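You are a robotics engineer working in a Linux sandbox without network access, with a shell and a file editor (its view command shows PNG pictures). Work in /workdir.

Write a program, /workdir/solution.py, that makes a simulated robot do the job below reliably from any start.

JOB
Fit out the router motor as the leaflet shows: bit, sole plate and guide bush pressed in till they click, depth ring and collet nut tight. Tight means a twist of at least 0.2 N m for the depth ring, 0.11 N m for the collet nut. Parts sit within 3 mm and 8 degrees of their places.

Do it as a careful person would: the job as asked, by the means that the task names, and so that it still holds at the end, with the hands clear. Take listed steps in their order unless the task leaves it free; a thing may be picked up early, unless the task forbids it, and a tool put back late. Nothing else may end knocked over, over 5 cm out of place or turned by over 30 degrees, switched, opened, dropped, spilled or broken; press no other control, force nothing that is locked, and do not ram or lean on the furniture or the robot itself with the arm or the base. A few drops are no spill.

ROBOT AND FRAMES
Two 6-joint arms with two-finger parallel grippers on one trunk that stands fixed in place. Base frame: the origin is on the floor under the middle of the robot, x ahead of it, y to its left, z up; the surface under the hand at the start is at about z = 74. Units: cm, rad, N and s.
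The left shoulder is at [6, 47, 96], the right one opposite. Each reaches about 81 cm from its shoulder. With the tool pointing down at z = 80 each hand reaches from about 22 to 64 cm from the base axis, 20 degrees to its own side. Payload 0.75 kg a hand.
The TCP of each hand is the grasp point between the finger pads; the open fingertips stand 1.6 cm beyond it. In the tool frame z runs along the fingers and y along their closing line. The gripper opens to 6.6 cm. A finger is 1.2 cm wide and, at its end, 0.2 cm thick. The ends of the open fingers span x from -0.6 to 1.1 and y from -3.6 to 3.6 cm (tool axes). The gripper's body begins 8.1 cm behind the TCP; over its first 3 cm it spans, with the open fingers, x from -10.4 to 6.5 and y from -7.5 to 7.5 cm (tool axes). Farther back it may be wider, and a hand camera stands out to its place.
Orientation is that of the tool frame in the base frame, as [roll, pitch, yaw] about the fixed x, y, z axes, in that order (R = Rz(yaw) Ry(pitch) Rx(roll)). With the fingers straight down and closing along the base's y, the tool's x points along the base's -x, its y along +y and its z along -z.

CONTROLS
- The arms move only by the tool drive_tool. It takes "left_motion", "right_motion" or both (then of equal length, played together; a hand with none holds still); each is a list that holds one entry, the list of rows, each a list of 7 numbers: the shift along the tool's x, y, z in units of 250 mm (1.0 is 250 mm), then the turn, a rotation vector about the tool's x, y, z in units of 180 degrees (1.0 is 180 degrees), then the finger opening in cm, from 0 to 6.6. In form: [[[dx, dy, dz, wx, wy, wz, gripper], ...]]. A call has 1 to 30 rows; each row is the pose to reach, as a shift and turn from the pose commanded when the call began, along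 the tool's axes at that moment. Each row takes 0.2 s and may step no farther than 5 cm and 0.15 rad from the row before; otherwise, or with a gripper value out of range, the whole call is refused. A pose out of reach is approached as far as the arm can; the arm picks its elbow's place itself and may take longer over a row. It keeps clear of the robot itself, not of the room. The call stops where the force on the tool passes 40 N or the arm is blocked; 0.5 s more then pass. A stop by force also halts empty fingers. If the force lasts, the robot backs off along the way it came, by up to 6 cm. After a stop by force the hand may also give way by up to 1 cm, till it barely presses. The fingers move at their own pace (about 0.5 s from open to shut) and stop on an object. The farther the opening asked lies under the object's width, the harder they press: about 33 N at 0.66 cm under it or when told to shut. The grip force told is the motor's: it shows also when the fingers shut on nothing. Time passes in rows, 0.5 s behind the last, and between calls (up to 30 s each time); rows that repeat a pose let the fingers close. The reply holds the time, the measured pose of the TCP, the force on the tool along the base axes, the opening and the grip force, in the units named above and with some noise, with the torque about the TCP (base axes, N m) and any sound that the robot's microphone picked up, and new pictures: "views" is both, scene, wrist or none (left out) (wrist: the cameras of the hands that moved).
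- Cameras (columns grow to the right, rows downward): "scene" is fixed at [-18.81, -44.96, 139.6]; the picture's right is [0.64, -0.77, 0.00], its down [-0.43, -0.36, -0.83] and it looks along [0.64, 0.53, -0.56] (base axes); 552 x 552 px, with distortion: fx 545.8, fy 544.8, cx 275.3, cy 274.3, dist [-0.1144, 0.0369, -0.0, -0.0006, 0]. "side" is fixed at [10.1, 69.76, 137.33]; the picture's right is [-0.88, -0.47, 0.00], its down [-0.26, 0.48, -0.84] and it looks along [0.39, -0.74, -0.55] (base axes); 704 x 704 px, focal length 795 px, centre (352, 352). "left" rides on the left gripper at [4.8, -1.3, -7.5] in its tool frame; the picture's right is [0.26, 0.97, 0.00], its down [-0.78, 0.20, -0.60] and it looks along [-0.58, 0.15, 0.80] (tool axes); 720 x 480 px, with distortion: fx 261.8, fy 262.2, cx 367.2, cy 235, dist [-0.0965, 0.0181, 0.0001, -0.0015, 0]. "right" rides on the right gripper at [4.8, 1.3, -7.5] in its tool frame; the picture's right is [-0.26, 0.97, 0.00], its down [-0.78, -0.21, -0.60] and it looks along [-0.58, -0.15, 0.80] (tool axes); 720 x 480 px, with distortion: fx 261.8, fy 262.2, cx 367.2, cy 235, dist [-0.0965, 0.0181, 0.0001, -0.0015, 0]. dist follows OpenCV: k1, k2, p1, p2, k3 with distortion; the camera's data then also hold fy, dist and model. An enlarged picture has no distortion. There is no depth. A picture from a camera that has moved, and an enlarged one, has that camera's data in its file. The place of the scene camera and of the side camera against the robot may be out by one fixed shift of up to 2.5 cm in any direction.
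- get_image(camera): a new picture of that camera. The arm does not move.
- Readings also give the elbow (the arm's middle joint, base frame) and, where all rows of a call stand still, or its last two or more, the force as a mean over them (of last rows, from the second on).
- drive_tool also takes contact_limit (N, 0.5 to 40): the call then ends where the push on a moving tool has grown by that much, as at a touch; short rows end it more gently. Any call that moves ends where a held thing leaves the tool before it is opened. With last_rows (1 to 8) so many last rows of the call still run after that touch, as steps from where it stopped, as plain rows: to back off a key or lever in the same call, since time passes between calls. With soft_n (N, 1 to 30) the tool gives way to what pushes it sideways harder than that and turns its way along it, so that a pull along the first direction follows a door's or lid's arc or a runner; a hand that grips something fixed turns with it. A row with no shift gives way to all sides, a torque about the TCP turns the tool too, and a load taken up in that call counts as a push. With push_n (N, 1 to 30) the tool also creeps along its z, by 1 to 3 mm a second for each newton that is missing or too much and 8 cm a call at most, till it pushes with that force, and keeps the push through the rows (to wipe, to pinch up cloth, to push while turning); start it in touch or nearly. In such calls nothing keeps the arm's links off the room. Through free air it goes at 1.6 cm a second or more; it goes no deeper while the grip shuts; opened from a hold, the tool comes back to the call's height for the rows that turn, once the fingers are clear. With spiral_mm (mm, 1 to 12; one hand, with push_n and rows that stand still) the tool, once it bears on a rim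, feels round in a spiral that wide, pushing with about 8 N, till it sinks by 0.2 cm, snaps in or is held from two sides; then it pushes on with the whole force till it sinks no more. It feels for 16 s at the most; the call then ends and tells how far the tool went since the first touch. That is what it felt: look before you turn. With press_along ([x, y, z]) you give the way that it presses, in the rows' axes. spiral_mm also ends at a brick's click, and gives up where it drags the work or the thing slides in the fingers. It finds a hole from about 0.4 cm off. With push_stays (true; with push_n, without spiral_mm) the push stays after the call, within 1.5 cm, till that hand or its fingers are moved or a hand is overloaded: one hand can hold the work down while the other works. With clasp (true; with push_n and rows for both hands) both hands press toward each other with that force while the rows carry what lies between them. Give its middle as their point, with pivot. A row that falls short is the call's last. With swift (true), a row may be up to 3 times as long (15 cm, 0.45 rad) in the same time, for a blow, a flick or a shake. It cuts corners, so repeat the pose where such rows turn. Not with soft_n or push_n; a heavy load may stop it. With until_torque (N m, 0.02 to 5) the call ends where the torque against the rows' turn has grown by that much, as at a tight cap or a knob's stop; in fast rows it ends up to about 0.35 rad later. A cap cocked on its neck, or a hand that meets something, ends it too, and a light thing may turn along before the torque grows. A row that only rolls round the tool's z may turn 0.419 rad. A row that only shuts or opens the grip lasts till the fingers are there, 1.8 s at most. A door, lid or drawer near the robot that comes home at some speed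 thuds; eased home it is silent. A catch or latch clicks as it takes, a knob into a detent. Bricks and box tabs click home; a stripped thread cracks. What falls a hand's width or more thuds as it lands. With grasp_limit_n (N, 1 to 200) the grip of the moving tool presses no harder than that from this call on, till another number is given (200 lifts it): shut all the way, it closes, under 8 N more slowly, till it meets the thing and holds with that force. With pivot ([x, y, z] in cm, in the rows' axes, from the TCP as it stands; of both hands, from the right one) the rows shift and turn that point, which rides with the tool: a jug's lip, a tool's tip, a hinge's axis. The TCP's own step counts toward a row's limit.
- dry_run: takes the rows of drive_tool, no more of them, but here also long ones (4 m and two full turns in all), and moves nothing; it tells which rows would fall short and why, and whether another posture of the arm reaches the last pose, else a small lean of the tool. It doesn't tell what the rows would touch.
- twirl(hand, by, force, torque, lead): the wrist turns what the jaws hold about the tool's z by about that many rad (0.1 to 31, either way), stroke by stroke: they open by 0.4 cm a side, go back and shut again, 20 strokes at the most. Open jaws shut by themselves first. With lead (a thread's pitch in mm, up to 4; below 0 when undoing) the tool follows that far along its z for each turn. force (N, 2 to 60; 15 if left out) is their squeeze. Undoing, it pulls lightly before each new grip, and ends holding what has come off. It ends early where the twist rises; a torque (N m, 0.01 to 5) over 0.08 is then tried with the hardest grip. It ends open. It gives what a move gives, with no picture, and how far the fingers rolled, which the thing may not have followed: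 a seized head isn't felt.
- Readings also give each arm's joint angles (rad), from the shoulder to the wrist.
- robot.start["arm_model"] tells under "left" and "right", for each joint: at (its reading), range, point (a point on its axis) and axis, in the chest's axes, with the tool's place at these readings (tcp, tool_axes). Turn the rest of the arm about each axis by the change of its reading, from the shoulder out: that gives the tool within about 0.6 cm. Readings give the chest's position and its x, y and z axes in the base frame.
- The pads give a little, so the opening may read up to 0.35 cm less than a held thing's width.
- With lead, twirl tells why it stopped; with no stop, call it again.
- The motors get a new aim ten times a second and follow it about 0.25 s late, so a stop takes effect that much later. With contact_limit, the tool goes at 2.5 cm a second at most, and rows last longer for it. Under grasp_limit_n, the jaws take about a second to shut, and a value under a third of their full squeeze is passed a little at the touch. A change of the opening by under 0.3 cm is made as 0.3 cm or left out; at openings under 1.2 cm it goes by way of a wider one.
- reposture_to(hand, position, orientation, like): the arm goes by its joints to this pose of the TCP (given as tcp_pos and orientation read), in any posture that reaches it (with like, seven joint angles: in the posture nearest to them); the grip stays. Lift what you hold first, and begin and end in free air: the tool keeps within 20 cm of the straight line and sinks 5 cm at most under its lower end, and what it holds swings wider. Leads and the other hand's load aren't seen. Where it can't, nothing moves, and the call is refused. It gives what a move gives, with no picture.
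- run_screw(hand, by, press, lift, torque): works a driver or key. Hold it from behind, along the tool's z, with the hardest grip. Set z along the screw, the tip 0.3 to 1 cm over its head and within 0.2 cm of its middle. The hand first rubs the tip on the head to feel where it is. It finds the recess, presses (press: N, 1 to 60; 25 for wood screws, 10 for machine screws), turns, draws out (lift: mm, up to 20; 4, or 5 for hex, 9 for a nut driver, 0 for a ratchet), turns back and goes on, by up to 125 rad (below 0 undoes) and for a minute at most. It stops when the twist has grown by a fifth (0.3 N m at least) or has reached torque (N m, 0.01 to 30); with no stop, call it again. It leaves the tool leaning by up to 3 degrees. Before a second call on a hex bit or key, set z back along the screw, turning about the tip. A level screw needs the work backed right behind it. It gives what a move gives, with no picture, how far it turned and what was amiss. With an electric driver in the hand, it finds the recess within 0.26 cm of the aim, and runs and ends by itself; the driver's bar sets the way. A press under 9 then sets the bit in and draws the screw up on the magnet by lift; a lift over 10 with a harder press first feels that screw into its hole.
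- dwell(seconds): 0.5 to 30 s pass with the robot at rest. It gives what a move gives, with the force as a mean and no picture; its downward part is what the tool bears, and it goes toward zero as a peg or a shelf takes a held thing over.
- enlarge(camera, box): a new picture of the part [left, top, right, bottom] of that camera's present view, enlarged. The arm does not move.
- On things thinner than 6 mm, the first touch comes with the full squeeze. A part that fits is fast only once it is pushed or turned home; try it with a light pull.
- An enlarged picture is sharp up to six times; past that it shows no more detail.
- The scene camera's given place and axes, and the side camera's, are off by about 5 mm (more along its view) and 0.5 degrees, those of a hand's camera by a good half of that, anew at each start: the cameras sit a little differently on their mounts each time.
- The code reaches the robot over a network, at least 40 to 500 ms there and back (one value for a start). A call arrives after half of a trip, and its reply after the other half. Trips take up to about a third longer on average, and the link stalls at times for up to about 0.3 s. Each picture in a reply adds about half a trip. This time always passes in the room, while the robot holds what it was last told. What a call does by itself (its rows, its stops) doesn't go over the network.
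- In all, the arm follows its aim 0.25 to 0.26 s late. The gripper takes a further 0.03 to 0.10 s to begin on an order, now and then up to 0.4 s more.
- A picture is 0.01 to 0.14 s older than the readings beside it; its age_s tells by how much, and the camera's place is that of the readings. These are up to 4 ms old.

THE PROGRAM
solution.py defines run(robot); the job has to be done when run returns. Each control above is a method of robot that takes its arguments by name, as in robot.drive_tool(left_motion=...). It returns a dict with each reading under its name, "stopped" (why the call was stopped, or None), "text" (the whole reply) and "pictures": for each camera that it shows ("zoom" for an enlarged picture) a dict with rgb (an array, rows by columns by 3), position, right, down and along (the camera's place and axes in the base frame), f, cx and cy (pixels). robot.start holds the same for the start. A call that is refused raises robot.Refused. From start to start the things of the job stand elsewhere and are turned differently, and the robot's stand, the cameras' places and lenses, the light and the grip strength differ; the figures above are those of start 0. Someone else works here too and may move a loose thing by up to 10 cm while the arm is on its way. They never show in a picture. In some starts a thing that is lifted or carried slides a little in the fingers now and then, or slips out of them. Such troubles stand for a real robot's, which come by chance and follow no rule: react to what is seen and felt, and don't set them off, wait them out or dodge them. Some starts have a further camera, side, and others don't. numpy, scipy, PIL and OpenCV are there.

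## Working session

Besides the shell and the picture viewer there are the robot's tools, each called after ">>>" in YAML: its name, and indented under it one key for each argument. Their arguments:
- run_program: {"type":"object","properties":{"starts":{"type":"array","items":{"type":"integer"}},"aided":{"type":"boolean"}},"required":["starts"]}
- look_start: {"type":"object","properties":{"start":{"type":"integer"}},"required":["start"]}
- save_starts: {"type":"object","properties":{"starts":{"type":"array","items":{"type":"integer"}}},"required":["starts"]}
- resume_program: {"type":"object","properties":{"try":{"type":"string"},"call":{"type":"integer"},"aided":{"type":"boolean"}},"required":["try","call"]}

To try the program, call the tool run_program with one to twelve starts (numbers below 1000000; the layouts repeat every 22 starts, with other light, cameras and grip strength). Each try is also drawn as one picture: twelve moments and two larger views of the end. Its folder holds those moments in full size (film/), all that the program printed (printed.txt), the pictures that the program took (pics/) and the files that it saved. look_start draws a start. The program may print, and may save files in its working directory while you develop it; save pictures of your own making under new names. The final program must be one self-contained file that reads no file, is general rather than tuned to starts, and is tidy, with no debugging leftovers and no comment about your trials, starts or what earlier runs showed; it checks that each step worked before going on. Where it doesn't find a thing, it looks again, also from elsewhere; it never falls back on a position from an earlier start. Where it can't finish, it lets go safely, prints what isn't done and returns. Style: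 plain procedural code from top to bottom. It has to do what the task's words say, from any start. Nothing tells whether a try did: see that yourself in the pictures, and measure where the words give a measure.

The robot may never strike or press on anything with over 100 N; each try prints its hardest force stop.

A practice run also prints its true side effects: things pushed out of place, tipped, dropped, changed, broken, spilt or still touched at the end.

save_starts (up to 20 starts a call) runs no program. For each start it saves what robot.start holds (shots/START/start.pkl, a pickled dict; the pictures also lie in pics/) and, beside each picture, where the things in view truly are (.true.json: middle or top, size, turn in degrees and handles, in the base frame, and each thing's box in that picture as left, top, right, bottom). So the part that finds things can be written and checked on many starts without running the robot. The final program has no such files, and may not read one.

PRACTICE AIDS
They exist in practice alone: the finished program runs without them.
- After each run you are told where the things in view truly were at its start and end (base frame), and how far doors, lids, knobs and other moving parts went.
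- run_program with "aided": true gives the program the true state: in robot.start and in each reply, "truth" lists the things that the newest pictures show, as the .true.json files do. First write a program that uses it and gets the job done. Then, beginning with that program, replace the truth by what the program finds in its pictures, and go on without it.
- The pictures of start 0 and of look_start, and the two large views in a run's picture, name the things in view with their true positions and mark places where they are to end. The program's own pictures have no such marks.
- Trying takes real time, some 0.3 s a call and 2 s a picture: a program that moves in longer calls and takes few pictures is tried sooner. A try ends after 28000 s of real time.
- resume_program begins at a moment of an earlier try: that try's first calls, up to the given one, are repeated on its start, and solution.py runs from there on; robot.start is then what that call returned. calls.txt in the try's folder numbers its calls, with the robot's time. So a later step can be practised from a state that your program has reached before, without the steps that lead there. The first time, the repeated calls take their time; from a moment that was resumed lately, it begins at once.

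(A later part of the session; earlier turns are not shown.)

View /workdir/dev/sheet054.png

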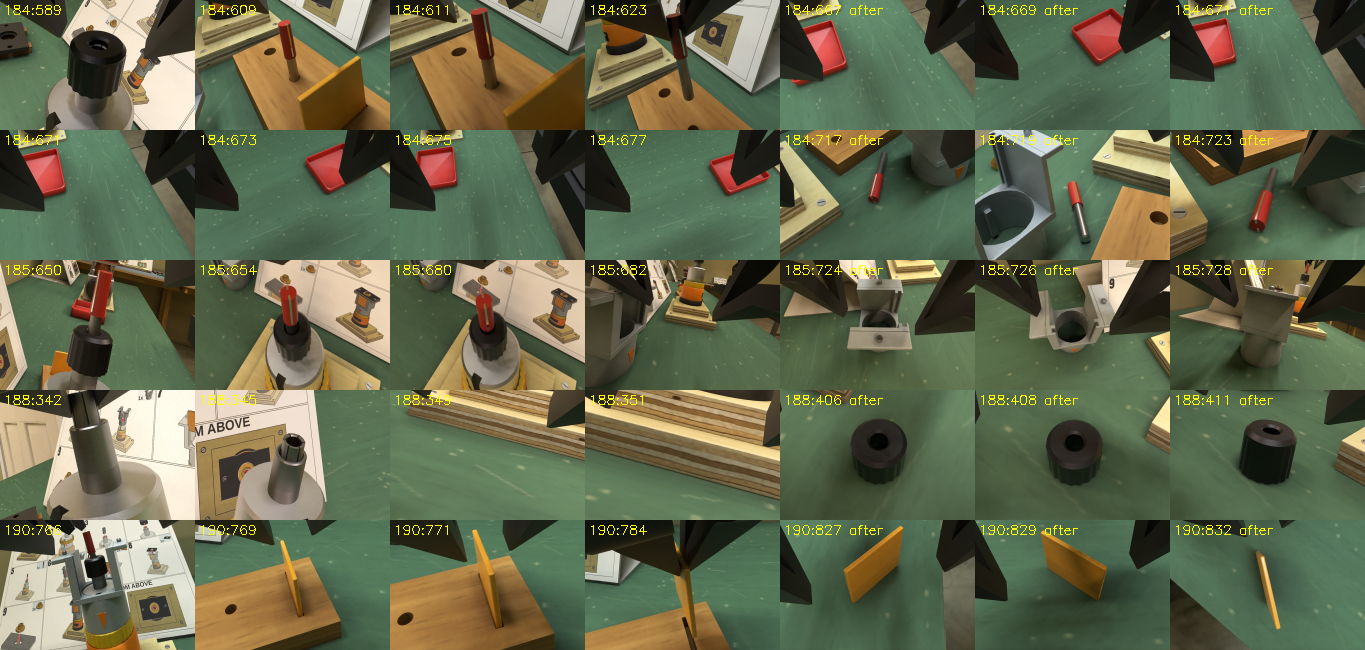

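```bash
cd /workdir && ls runs/003_start0/pics | head -30 | tr '\n' ' '; ls runs | grep -c .; ls tmp | head -40 | tr '\n' ' '; ls -d runs/00* ; python - <<'E'
import glob,cv2,numpy as np
best=[]
for f in glob.glob('/workdir/runs/00*/pics/*zoom.png'):
    im=cv2.imread(f); h=cv2.cvtColor(im,cv2.COLOR_BGR2HSV); best.append((((h[...,1]<40)&(h[...,2]>150)).mean(),f))
print(sorted(best)[::-1][:8])
E
```

```text
000_left.json 000_right.json 000_scene.json 000_side.json 001_zoom.json 002_zoom.json 003_zoom.json 004_zoom.json 005_zoom.json 006_zoom.json 007_zoom.json 008_zoom.json 009_zoom.json 010_zoom.json 011_zoom.json 012_zoom.json 013_zoom.json 205
a.png a.txt b.png b.txt cal0.pkl case_040_start51.pkl case_040_start59.pkl case_041_start68.pkl case_041_start70.pkl case_041_start74.pkl case_041_start78.pkl g.png jigs.pkl l0.txt l1.png l1.txt l2.png layouts.txt p.png parts_v1 scenes0.png scenes1.png t.py runs/003_start0
runs/004_start0
runs/006_start0
runs/007_start0
runs/008_start0
runs/009_start0
[]
```

View /workdir/tmp/l1.png

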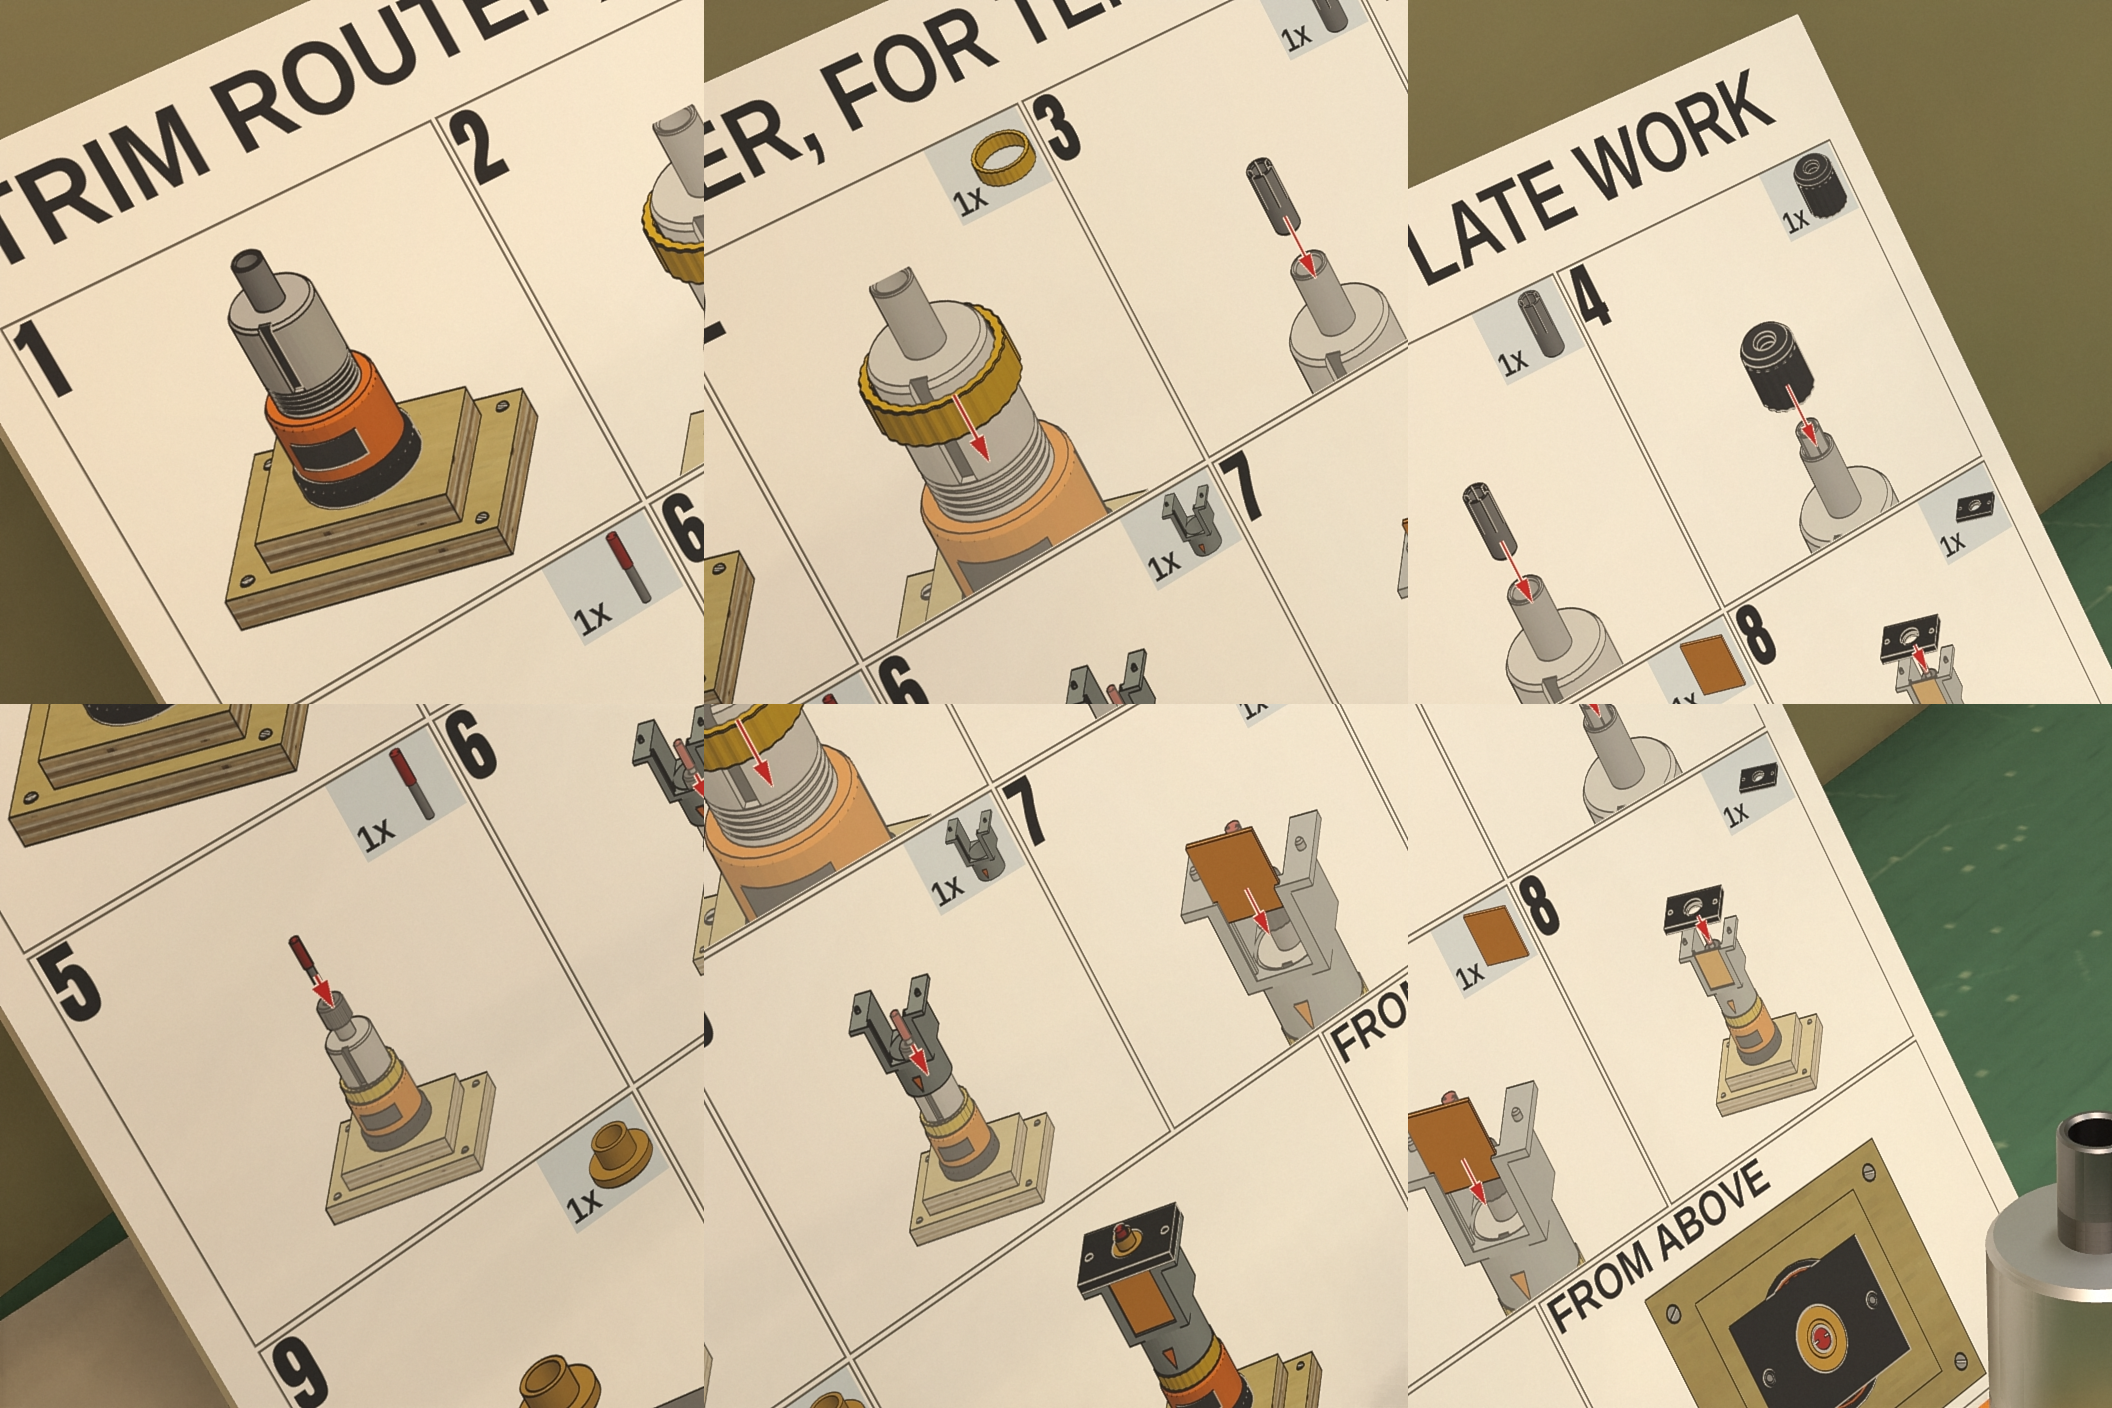

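```bash
cd /workdir && cmp solution.py runs/054_start190/solution.py && echo "same as last run"; grep -c "DEV\|open(" solution.py
```

```text
same as last run
0
```

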